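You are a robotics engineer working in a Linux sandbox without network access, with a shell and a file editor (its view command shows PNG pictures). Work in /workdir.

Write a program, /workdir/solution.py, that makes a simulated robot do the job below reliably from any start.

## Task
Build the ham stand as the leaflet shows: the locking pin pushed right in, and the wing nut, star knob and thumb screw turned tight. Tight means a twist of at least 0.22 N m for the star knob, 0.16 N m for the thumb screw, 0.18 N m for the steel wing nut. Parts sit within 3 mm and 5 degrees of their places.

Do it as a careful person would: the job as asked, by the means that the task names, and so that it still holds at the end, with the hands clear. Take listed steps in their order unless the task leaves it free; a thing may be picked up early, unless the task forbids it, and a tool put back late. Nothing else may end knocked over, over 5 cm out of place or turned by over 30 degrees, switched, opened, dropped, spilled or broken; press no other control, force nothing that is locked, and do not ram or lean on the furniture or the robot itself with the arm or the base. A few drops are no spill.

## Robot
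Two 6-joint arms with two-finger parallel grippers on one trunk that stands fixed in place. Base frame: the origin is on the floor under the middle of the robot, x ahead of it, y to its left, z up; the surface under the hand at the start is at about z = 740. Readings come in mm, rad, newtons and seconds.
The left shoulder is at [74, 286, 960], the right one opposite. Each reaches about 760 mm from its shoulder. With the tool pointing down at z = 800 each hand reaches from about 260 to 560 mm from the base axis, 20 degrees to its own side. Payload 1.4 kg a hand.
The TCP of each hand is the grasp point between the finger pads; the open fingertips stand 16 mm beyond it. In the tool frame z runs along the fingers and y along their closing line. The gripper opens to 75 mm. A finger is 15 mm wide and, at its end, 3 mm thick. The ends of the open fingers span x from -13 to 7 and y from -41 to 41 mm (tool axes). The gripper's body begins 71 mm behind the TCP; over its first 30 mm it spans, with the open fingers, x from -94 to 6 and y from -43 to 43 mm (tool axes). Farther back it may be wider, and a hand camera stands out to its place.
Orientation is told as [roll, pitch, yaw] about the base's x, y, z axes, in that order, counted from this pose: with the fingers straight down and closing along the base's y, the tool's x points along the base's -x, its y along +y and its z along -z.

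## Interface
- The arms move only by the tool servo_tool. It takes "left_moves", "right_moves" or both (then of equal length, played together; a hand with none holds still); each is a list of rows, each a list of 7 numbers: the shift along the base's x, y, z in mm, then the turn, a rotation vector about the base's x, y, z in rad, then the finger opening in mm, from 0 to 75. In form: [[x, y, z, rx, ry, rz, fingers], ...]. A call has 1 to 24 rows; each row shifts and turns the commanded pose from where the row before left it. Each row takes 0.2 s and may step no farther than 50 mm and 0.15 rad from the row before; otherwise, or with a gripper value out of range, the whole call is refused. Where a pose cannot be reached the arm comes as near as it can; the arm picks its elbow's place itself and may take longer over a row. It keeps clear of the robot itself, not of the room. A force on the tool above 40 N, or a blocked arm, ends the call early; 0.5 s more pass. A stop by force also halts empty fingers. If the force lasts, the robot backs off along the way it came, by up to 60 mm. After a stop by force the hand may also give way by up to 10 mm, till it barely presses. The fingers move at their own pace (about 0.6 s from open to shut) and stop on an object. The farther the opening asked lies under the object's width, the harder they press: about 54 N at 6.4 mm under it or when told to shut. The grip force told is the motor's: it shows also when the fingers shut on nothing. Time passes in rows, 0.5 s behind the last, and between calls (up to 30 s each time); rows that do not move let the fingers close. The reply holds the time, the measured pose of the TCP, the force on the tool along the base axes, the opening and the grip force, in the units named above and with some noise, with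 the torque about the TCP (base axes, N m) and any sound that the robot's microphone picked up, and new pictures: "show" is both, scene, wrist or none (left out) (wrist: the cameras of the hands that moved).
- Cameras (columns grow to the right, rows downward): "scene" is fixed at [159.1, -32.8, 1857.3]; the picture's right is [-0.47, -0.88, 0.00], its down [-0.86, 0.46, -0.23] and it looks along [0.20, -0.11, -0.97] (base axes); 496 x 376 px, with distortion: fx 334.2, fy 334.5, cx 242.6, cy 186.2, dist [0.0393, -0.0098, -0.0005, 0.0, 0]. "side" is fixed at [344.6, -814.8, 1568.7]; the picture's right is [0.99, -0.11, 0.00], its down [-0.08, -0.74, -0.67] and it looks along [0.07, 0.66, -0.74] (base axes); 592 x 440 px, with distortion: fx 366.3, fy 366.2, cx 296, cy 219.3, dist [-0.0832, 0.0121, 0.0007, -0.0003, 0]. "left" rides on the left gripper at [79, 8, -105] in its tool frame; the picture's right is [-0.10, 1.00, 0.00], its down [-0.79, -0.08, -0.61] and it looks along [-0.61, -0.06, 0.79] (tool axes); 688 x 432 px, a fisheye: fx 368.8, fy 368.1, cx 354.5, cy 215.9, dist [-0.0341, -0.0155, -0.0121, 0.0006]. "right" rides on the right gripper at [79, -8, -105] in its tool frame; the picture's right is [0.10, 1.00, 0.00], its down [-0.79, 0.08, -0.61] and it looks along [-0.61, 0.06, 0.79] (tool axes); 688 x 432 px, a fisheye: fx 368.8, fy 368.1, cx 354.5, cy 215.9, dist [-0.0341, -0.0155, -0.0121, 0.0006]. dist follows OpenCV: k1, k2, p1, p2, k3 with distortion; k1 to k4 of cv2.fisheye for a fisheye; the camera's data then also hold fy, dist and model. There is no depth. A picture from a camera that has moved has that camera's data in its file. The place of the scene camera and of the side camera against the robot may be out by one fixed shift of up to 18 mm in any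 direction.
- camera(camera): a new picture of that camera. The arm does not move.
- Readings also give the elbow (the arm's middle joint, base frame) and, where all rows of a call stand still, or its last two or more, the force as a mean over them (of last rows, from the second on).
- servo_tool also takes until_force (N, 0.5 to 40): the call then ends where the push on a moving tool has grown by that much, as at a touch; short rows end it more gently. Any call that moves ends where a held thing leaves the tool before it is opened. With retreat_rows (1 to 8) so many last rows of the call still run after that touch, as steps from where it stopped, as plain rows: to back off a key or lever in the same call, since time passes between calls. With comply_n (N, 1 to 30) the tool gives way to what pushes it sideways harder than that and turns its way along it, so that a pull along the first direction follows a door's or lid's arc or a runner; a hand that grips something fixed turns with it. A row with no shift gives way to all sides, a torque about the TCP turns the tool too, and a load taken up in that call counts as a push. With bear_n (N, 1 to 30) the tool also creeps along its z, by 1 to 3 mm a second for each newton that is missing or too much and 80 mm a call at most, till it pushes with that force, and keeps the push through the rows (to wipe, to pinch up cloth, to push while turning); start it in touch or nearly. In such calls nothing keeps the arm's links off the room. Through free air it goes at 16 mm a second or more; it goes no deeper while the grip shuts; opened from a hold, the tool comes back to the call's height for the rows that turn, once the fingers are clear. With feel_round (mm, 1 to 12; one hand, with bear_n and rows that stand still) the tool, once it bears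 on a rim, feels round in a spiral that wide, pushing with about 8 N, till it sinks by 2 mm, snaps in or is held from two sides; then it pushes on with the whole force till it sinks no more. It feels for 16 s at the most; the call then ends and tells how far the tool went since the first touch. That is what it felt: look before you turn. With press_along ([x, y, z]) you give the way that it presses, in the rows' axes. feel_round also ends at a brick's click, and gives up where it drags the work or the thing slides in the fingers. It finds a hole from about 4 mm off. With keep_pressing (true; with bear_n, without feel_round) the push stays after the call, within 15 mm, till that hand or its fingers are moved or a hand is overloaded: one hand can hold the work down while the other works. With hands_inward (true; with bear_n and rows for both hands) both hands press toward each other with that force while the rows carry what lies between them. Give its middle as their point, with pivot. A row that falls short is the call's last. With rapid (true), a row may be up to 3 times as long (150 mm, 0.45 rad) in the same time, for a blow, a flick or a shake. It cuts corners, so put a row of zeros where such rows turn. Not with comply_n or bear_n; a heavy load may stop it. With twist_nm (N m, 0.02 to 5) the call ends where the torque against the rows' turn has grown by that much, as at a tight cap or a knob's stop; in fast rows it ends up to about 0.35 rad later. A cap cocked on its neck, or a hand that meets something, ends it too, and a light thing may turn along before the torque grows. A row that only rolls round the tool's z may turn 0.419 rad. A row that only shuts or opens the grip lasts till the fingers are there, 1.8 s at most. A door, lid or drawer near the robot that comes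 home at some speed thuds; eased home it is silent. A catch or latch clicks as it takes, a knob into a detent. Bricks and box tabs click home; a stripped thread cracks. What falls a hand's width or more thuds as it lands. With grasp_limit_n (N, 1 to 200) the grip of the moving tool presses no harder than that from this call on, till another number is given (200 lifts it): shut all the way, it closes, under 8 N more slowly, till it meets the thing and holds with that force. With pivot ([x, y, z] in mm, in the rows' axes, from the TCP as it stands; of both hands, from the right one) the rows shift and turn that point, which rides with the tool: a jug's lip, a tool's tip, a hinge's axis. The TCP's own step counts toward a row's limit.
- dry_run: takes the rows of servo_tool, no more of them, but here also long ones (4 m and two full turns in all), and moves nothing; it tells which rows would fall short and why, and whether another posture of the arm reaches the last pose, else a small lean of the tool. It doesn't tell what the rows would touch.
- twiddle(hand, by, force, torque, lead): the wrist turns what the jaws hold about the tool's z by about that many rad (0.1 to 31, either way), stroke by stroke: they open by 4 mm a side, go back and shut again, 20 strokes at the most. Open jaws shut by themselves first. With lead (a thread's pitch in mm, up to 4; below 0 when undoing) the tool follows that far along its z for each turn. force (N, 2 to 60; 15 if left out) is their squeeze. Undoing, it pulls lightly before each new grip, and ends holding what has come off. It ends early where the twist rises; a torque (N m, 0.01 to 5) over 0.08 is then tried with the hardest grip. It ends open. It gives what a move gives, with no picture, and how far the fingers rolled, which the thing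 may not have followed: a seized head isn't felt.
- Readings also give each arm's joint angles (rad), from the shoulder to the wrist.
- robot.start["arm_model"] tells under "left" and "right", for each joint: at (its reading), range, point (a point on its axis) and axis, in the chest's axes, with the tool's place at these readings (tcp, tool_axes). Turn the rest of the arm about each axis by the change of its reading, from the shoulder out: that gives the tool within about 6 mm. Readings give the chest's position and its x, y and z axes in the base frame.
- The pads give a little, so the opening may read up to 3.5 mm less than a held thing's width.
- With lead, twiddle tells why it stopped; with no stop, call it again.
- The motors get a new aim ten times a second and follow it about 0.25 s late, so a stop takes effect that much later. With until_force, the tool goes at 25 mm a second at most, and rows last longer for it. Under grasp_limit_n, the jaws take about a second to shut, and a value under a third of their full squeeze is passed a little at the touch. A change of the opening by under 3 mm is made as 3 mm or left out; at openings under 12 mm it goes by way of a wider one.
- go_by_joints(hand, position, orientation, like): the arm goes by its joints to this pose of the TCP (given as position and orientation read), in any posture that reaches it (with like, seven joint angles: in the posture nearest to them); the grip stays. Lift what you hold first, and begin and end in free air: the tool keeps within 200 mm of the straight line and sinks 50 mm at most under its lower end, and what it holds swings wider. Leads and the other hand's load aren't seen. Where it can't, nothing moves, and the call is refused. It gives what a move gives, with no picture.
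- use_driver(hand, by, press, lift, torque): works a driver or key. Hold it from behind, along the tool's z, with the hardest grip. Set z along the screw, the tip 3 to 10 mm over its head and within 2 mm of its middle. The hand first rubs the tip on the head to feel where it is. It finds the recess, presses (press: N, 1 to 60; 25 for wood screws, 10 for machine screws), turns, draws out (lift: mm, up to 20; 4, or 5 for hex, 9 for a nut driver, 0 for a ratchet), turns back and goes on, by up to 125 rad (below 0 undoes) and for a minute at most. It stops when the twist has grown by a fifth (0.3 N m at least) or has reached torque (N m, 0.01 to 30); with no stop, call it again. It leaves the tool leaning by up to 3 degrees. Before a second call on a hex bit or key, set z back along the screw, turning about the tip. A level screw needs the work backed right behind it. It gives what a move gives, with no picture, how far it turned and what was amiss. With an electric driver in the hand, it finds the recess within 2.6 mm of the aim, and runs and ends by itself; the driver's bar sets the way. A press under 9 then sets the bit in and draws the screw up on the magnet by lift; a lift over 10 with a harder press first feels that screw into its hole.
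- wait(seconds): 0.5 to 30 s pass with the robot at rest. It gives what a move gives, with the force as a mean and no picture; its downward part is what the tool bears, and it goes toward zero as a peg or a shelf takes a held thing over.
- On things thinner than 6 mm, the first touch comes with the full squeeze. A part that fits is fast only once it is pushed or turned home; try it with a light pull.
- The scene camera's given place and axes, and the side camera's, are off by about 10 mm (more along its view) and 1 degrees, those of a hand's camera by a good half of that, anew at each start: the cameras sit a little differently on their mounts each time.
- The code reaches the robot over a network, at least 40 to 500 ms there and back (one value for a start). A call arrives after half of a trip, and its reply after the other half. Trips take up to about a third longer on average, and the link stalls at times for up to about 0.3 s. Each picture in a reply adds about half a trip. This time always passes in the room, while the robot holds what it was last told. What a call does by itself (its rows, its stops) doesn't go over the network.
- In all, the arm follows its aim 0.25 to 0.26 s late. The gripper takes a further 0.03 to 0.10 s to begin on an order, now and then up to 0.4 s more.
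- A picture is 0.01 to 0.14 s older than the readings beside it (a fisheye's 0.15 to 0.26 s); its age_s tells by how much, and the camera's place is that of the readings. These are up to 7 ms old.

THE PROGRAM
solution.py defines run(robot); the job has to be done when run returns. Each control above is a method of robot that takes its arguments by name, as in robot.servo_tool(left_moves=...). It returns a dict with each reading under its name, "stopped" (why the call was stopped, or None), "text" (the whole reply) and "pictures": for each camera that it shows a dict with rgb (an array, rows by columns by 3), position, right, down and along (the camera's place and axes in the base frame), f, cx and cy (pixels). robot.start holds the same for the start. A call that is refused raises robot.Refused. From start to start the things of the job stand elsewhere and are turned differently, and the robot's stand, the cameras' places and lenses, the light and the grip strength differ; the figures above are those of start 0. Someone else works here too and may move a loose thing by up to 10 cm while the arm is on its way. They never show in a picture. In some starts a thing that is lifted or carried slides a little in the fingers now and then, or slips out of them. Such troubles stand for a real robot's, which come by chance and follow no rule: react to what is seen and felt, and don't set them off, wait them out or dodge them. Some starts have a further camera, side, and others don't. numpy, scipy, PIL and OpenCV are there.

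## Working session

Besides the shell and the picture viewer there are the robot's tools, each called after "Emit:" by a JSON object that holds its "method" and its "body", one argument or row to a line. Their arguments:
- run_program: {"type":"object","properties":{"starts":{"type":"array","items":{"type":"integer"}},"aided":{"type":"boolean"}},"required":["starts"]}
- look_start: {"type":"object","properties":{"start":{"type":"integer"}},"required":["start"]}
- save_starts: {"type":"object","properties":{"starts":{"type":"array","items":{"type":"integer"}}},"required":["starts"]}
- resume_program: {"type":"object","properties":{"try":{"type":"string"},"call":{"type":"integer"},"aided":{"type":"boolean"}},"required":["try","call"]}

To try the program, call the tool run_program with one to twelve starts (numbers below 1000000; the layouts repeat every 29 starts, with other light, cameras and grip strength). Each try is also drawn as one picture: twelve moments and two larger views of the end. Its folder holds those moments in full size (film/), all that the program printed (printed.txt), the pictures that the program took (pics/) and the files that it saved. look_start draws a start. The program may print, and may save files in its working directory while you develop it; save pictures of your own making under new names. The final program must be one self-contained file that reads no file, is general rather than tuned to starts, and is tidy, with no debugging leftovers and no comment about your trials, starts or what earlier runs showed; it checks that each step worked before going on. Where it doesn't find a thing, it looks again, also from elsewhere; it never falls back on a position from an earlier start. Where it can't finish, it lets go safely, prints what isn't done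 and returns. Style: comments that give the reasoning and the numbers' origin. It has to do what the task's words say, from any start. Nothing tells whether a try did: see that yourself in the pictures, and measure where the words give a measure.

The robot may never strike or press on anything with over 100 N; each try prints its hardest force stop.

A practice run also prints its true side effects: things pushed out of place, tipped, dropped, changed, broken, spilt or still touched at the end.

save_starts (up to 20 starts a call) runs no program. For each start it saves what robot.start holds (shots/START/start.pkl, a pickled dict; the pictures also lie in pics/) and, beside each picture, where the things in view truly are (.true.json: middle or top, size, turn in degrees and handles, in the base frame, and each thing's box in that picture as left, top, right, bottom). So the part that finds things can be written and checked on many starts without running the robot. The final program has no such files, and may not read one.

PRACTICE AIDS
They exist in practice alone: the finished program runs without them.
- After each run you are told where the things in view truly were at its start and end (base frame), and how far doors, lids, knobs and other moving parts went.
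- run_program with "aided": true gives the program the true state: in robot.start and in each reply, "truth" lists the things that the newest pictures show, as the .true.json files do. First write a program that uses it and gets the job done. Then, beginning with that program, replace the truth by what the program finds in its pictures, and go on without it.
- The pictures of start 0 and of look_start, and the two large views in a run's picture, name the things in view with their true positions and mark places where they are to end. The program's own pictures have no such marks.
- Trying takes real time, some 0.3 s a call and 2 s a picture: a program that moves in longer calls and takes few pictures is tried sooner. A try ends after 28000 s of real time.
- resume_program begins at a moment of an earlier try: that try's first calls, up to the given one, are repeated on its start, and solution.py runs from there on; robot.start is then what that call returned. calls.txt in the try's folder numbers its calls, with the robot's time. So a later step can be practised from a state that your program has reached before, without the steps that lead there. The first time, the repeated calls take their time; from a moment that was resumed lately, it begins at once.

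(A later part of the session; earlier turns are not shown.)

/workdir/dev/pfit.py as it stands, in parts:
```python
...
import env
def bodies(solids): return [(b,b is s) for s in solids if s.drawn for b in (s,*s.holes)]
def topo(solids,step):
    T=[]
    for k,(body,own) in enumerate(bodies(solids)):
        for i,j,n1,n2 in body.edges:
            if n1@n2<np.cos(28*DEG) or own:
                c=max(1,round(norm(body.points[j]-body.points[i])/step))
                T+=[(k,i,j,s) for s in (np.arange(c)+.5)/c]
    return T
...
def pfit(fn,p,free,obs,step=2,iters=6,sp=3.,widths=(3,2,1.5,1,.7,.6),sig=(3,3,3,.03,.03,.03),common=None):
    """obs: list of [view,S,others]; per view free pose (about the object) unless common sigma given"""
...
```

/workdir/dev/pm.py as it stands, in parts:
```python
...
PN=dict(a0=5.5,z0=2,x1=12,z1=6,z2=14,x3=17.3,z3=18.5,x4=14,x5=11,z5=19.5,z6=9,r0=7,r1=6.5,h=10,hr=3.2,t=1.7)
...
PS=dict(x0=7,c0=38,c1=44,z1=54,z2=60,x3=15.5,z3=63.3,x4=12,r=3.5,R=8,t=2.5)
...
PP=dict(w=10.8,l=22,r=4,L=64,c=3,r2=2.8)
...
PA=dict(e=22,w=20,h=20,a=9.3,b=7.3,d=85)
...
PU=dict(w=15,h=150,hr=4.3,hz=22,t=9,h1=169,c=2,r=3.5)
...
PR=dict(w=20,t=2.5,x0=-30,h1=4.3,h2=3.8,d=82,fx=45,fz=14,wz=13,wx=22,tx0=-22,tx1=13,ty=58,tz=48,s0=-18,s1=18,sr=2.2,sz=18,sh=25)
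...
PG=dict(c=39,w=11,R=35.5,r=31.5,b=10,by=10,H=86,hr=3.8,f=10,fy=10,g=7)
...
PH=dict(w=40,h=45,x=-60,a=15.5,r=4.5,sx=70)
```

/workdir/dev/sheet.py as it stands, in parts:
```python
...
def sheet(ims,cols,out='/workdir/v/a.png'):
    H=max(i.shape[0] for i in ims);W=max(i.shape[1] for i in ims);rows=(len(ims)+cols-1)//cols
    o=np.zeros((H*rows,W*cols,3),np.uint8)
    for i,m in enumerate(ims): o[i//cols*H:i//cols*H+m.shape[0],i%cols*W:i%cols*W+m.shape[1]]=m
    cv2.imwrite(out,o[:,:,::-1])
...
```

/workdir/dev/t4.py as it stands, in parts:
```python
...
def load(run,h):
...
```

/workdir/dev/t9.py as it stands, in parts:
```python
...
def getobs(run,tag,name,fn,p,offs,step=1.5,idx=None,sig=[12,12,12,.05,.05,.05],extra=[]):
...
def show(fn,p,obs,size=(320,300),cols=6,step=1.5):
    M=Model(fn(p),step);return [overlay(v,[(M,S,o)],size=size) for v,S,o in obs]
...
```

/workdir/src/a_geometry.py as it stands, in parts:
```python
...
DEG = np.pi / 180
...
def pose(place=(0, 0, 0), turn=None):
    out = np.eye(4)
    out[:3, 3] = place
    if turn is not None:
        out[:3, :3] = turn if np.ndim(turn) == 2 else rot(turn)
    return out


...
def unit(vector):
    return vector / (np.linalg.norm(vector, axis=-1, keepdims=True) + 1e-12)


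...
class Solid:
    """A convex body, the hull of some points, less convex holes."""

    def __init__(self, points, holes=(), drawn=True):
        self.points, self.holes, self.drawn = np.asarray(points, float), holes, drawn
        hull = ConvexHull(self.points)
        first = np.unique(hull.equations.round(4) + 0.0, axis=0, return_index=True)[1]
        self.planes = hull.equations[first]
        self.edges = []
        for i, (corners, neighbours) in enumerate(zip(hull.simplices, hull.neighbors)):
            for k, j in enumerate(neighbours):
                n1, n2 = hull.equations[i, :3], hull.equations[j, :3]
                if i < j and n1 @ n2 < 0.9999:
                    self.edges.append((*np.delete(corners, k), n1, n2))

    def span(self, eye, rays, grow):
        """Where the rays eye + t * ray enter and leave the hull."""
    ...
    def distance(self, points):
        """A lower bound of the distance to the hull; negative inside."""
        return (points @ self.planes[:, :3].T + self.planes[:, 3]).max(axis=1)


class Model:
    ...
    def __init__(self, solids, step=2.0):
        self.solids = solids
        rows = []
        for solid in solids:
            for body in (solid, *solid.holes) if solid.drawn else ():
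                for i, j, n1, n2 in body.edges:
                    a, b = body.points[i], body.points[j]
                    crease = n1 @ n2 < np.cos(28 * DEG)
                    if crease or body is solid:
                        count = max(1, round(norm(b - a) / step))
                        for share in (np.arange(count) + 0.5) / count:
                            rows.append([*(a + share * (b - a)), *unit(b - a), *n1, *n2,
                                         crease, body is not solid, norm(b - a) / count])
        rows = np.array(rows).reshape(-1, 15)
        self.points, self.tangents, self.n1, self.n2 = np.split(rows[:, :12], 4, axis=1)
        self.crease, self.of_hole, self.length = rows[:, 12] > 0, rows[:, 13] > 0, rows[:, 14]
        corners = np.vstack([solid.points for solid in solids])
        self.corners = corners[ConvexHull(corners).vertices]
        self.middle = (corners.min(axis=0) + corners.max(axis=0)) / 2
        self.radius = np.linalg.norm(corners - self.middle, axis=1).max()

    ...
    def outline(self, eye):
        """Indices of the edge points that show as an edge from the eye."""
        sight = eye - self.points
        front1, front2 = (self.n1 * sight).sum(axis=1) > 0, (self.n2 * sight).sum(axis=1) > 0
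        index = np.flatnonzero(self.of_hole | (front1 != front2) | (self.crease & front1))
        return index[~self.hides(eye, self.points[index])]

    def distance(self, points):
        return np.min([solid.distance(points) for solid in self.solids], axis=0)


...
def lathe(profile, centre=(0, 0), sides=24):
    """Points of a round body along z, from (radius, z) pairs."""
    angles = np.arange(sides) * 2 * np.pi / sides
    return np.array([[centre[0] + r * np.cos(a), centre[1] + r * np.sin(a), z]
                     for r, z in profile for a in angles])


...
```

View /workdir/v/a.png

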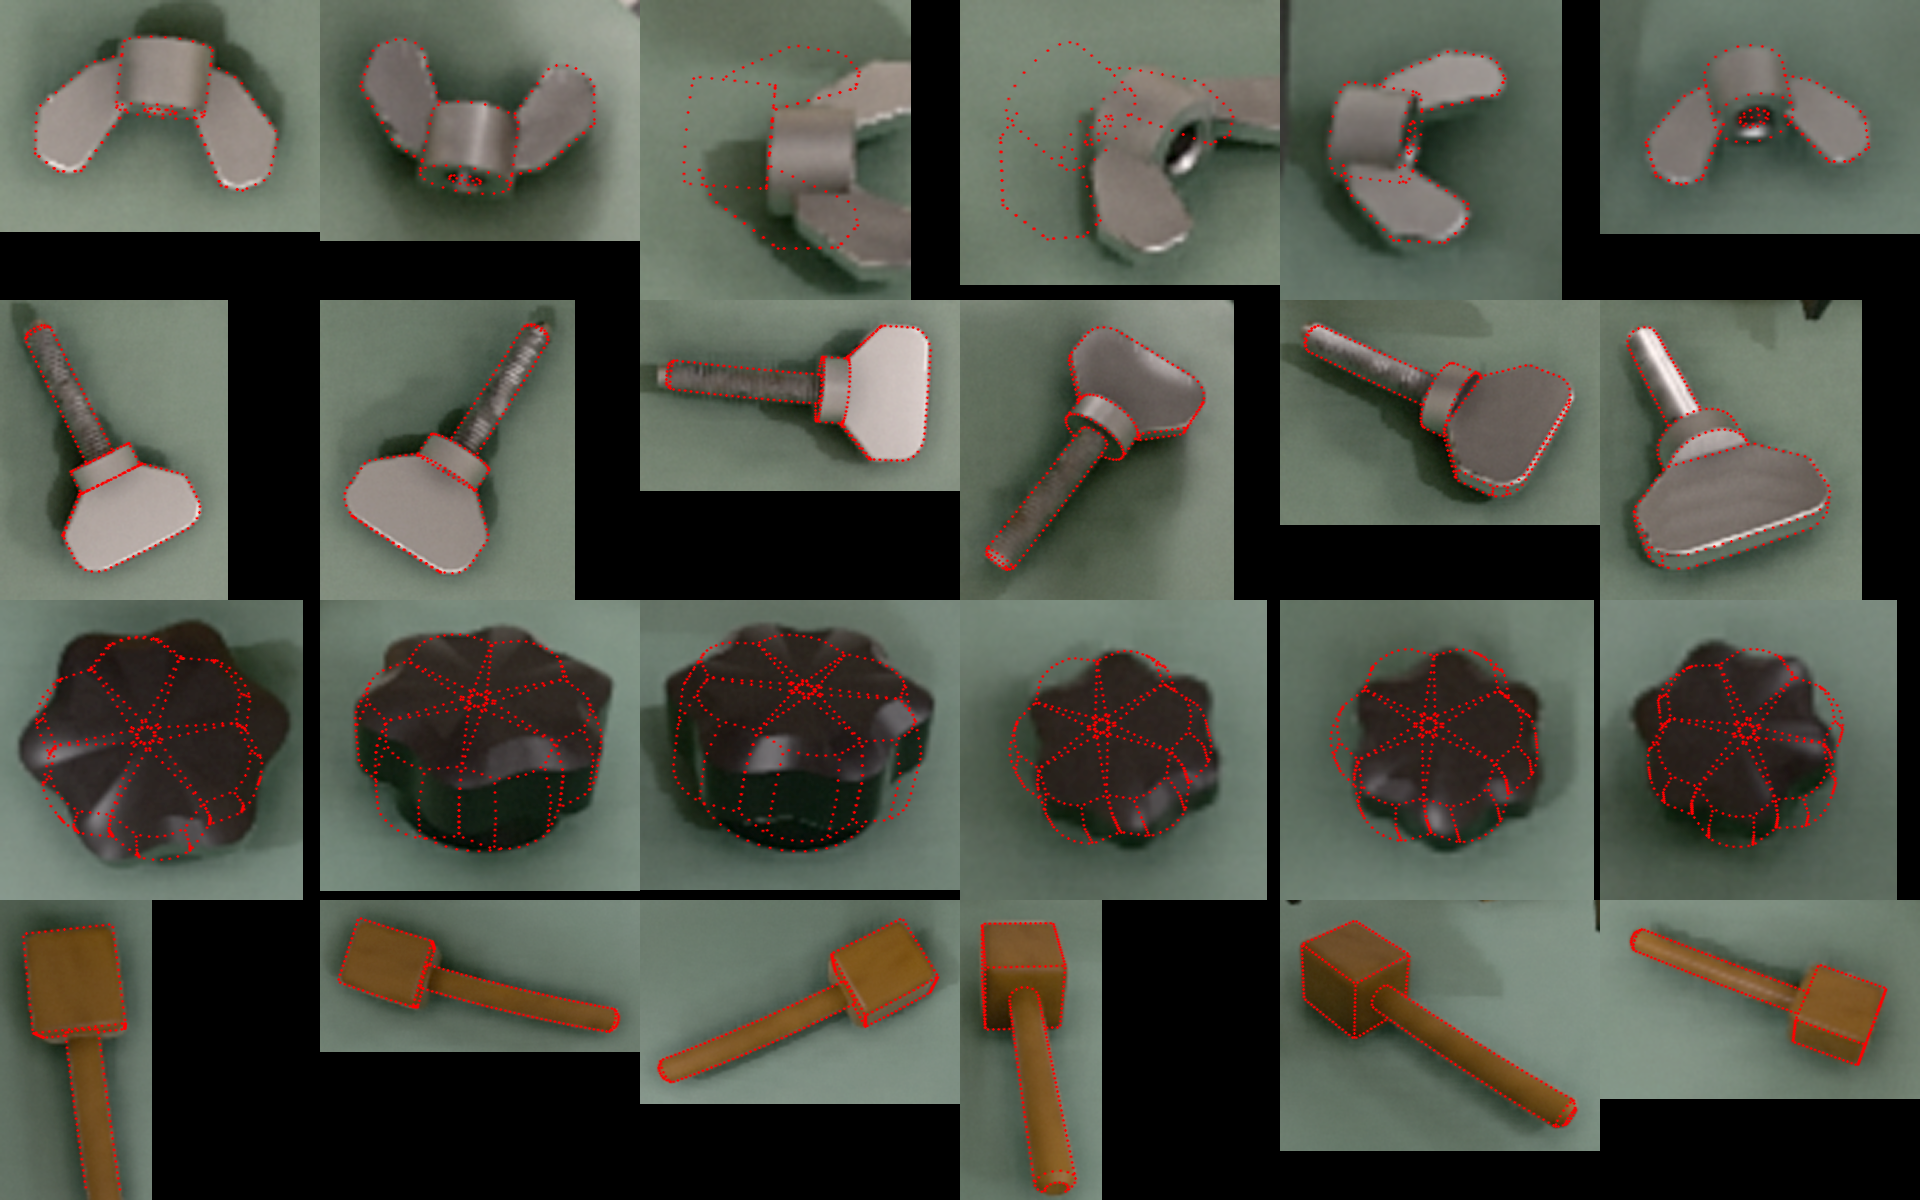

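```bash
cd /workdir; python3 - <<'EOF'
s=open('src/a_geometry.py').read()
s=s.replace('''    """A convex body, the hull of some points, less convex holes."""

    def __init__(self, points, holes=(), drawn=True):
        self.points, self.holes, self.drawn = np.asarray(points, float), holes, drawn
''','''    """A convex body, the hull of some points, less convex holes.

    A smooth one shows only its silhouette.
    """

    def __init__(self, points, holes=(), smooth=False):
        self.points, self.holes, self.smooth = np.asarray(points, float), holes, smooth
''')
s=s.replace('''            for body in (solid, *solid.holes) if solid.drawn else ():''','''            for body in (solid, *solid.holes):''')
s=s.replace("crease = n1 @ n2 < np.cos(28 * DEG)","crease = n1 @ n2 < np.cos(35 * DEG) and not solid.smooth")
s=s.replace('''        corners = np.vstack([solid.points''','''        # Where two solids meet flush, one face of the edge is buried and no edge shows.
        def buried(direction):
            return self.distance(self.points + 0.2 * direction) < 0
        across = unit(self.n1 - self.n2)
        self.seam = (buried(across) | buried(-across)) & ~buried(self.n1 + self.n2) & ~self.of_hole
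        corners = np.vstack([solid.points''')
s=s.replace("index = np.flatnonzero(self.of_hole | (front1 != front2) | (self.crease & front1))","index = np.flatnonzero((self.of_hole | (front1 != front2) | (self.crease & front1)) & ~self.seam)")
open('src/a_geometry.py','w').write(s)
s=open('dev/pfit.py').read()
s=s.replace("[(b,b is s) for s in solids if s.drawn for","[(b,b is s) for s in solids for").replace("np.cos(28*DEG)","np.cos(35*DEG)")
open('dev/pfit.py','w').write(s)
EOF
cd dev; cat >> pm.py <<'EOF'
def knob(p):
    S=[Solid(lathe([(p['r'],0),(p['r'],p['z0'])]),smooth=True)]
    def ring(a,z,k):
        return [[k*r*np.cos(a+s*b),k*r*np.sin(a+s*b),z] for r,b in((p['R'],4*DEG),(p['R1'],12*DEG),(p['R2'],32*DEG)) for s in(-1,1)]
    for i in range(6):
        a=i*60*DEG
        S.append(Solid(ring(a,p['z0'],1)+ring(a,p['z1'],1)+ring(a,p['H'],p['k']/20)+[[-3*np.cos(a),-3*np.sin(a),p['z0']],[-3*np.cos(a),-3*np.sin(a),p['H']]],smooth=True))
    return S
PK=dict(r=14,z0=10,z1=20,H=23,R=19.9,R1=18.3,R2=15.5,k=17)
PN.update(a0=5,z0=1.3,x1=11.3,z1=4,z2=12.3,x3=17.2,z3=18.8,x4=13.7,x5=10.3,z5=20.3,z6=9.7,r0=6.8,r1=6.6,hr=3)
PS.update(x0=8.4,z1=52,z2=60.7,r=3.65,R=8.1,t=2.2)
PP.update(l=23.5,L=62.5,w=10.7,c=2,r2=2.5)
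EOF
cat > t10.py <<'EOF'
from t9 import *
O=pickle.load(open('obs.pkl','rb'))
offs=[pose([0,0,-11.5],Z*a*DEG) for a in(0,30)]
O['knob']=getobs('010','knob','knob',knob,PK,offs)+getobs('007','knob','knob',knob,PK,offs)
A=(('knob',knob,PK,[k for k in PK if k not in('R','H')]),('rest',rest,PR,[k for k in PR if k not in('t',)]),('ring',ring,PG,[k for k in PG if k not in('g','c')]),('arm',arm,PA,None),('upright',upright,PU,None),('holder',holder,PH,None))
for n,fn,p,free in A:
    print();print(n,end=' ');p.update(pfit(fn,p,free or list(p),O[n],1.5,sp=2.,iters=9,widths=(4,3,2,2,1.5,1,.8,.7,.6)))
pickle.dump(O,open('obs.pkl','wb'))
sheet(show(knob,PK,O['knob'],(400,330))[:5]+show(rest,PR,O['rest'][:2]+O['rest'][3:6],(400,330))+show(ring,PG,O['ring'],(400,330))+show(arm,PA,O['arm'][:1],(400,330))+show(upright,PU,O['upright'][:4],(400,330)),5)
EOF
time python3 t10.py
```

```text
10 0.48; 11 0.62; 12 0.68; 17 0.72; 18 0.73; 19 0.62; 20 0.76; 
knob support 0.732 rms 0.336 r=14.30(0.21), z0=9.51(0.35), z1=19.43(0.34), R1=18.77(0.11), R2=16.27(0.11), k=14.92(0.55)

rest support 0.521 rms 0.408 w=19.93(0.04), x0=-29.99(0.17), h1=4.01(0.11), h2=3.13(0.11), d=82.03(0.22), fx=44.67(0.28), fz=15.25(0.13), wz=14.69(0.15), wx=22.31(0.20), tx0=-21.94(0.25), tx1=14.22(0.23), ty=58.05(0.11), tz=47.96(0.17), s0=-18.01(0.20), s1=16.01(0.20), sr=-0.10(0.12), sz=17.10(2.00), sh=21.37(0.61)

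ring support 0.472 rms 0.417 w=11.41(0.06), R=33.83(0.14), r=33.82(0.15), b=11.10(0.11), by=10.34(0.14), H=83.83(0.21), hr=3.92(0.16), f=11.11(0.20), fy=11.61(0.21)

arm support 0.788 rms 0.292 e=25.17(0.16), w=20.27(0.07), h=18.69(0.19), a=8.99(0.10), b=6.12(0.11), d=80.10(0.20)

upright support 0.66 rms 0.363 w=15.44(0.08), h=149.20(0.25), hr=4.50(0.39), hz=16.21(0.66), t=9.24(0.08), h1=169.53(0.20), c=-0.05(0.15), r=3.89(0.09)

holder support 0.687 rms 0.314 w=39.89(0.09), h=44.43(0.13), x=-65.04(0.12), a=16.04(0.09), r=4.41(0.24), sx=70.18(0.32)
real	0m17.729s
user	0m24.702s
sys	0m2.992s
```

View /workdir/v/a.png

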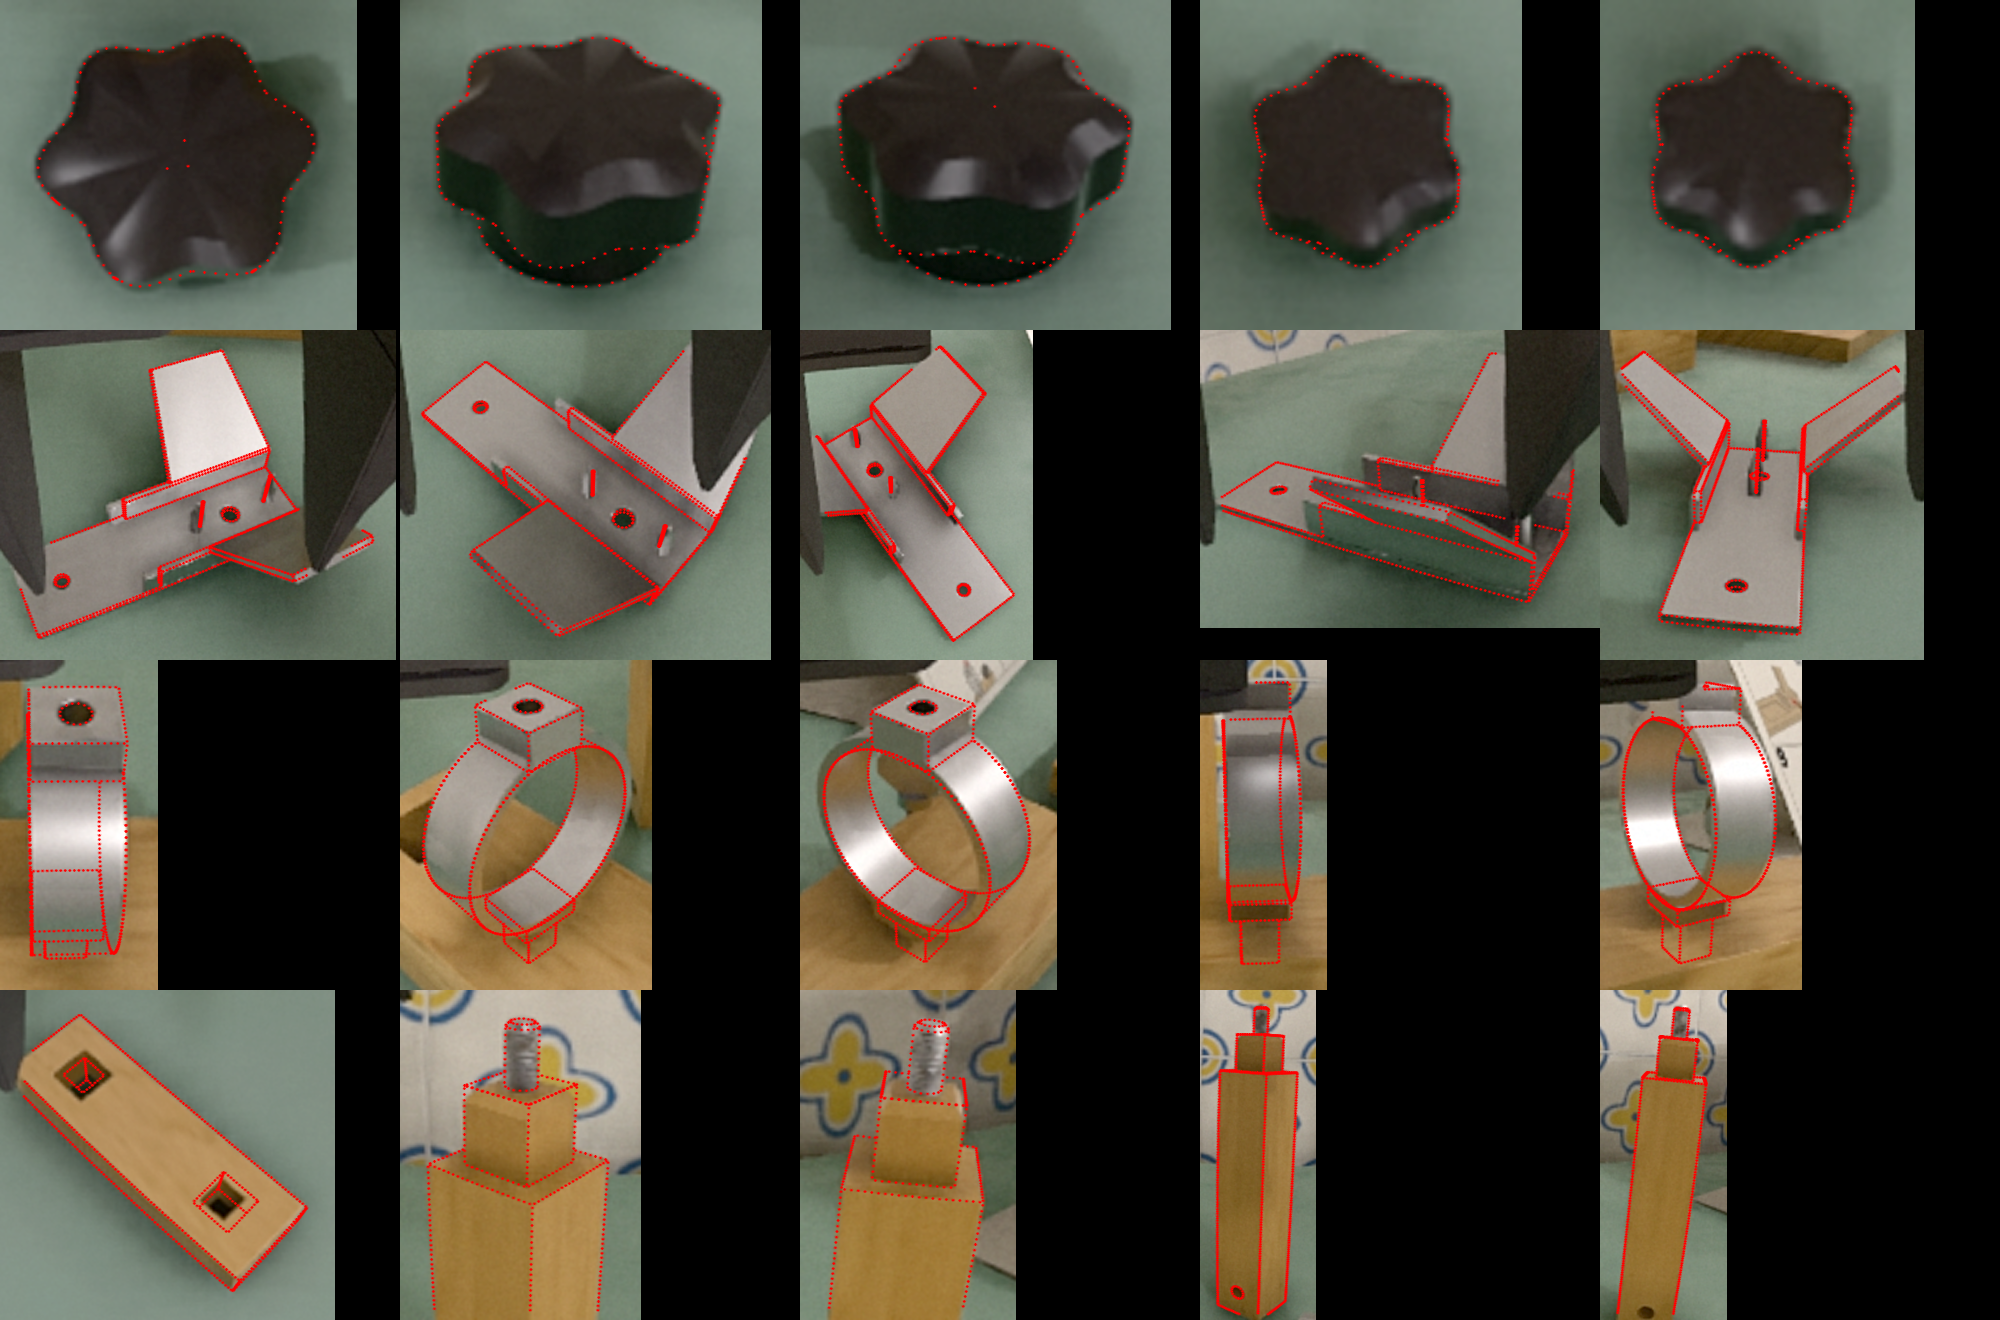

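```bash
cd /workdir; ls -la . src dev runs | head -100; wc -l src/* dev/*.py
```

```text
.:
total 60
drwxr-xr-x  9 agent agent  4096 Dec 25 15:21 .
drwxr-xr-x 22 root  root   4096 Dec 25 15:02 ..
-rw-r--r--  1 agent agent 15859 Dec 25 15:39 all.py
drwxr-xr-x  2 agent agent  4096 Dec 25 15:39 dev
drwxr-xr-x  2 agent agent  4096 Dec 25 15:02 pics
drwxr-xr-x 10 agent agent  4096 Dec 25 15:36 runs
drwxr-xr-x 42 agent agent  4096 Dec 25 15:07 shots
-rw-r--r--  1 agent agent  5731 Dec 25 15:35 solution.py
drwxr-xr-x  2 agent agent  4096 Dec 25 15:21 src
drwxr-xr-x  3 agent agent  4096 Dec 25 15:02 start0
drwxr-xr-x  2 agent agent  4096 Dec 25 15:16 v

dev:
total 249780
drwxr-xr-x 2 agent agent      4096 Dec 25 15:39 .
drwxr-xr-x 9 agent agent      4096 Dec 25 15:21 ..
-rw-r--r-- 1 agent agent      4851 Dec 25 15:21 base0.py
-rw-r--r-- 1 agent agent    339226 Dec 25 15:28 cal008.pkl
-rw-r--r-- 1 agent agent    296409 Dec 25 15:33 cal009.pkl
-rw-r--r-- 1 agent agent      2202 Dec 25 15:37 env.py
-rw-r--r-- 1 agent agent       884 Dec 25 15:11 k0.py
-rw-r--r-- 1 agent agent 255049861 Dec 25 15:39 obs.pkl
-rw-r--r-- 1 agent agent      2957 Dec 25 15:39 pfit.py
-rw-r--r-- 1 agent agent      5231 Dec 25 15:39 pm.py
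-rw-r--r-- 1 agent agent       927 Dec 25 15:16 sheet.py
-rw-r--r-- 1 agent agent       393 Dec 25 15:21 t1.py
-rw-r--r-- 1 agent agent       823 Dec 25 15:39 t10.py
-rw-r--r-- 1 agent agent       547 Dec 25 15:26 t2.py
-rw-r--r-- 1 agent agent       929 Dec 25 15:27 t3.py
-rw-r--r-- 1 agent agent      2693 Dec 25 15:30 t4.py
-rw-r--r-- 1 agent agent      2077 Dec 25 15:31 t5.py
-rw-r--r-- 1 agent agent       725 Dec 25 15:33 t6.py
-rw-r--r-- 1 agent agent       523 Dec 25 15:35 t7.py
-rw-r--r-- 1 agent agent       256 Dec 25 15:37 t8.py
-rw-r--r-- 1 agent agent      2396 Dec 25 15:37 t9.py

runs:
total 40
drwxr-xr-x 10 agent agent 4096 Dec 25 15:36 .
drwxr-xr-x  9 agent agent 4096 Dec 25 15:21 ..
drwxr-xr-x  4 agent agent 4096 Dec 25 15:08 003_start8
drwxr-xr-x  3 agent agent 4096 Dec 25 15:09 004_start7
drwxr-xr-x  4 agent agent 4096 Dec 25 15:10 005_start0
drwxr-xr-x  4 agent agent 4096 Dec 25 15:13 006_start0
drwxr-xr-x  4 agent agent 4096 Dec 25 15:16 007_start0
drwxr-xr-x  4 agent agent 4096 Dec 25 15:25 008_start0
drwxr-xr-x  4 agent agent 4096 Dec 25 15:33 009_start0
drwxr-xr-x  4 agent agent 4096 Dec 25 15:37 010_start1

src:
total 28
drwxr-xr-x 2 agent agent 4096 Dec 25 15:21 .
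drwxr-xr-x 9 agent agent 4096 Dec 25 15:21 ..
-rw-r--r-- 1 agent agent 7093 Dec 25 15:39 a_geometry.py
-rw-r--r-- 1 agent agent 8766 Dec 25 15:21 c_vision.py
  200 src/a_geometry.py
  165 src/c_vision.py
   94 dev/base0.py
   39 dev/env.py
   17 dev/k0.py
   48 dev/pfit.py
   72 dev/pm.py
   17 dev/sheet.py
   11 dev/t1.py
    9 dev/t10.py
   13 dev/t2.py
   20 dev/t3.py
   47 dev/t4.py
   39 dev/t5.py
   12 dev/t6.py
    8 dev/t7.py
    7 dev/t8.py
   34 dev/t9.py
  852 total
```

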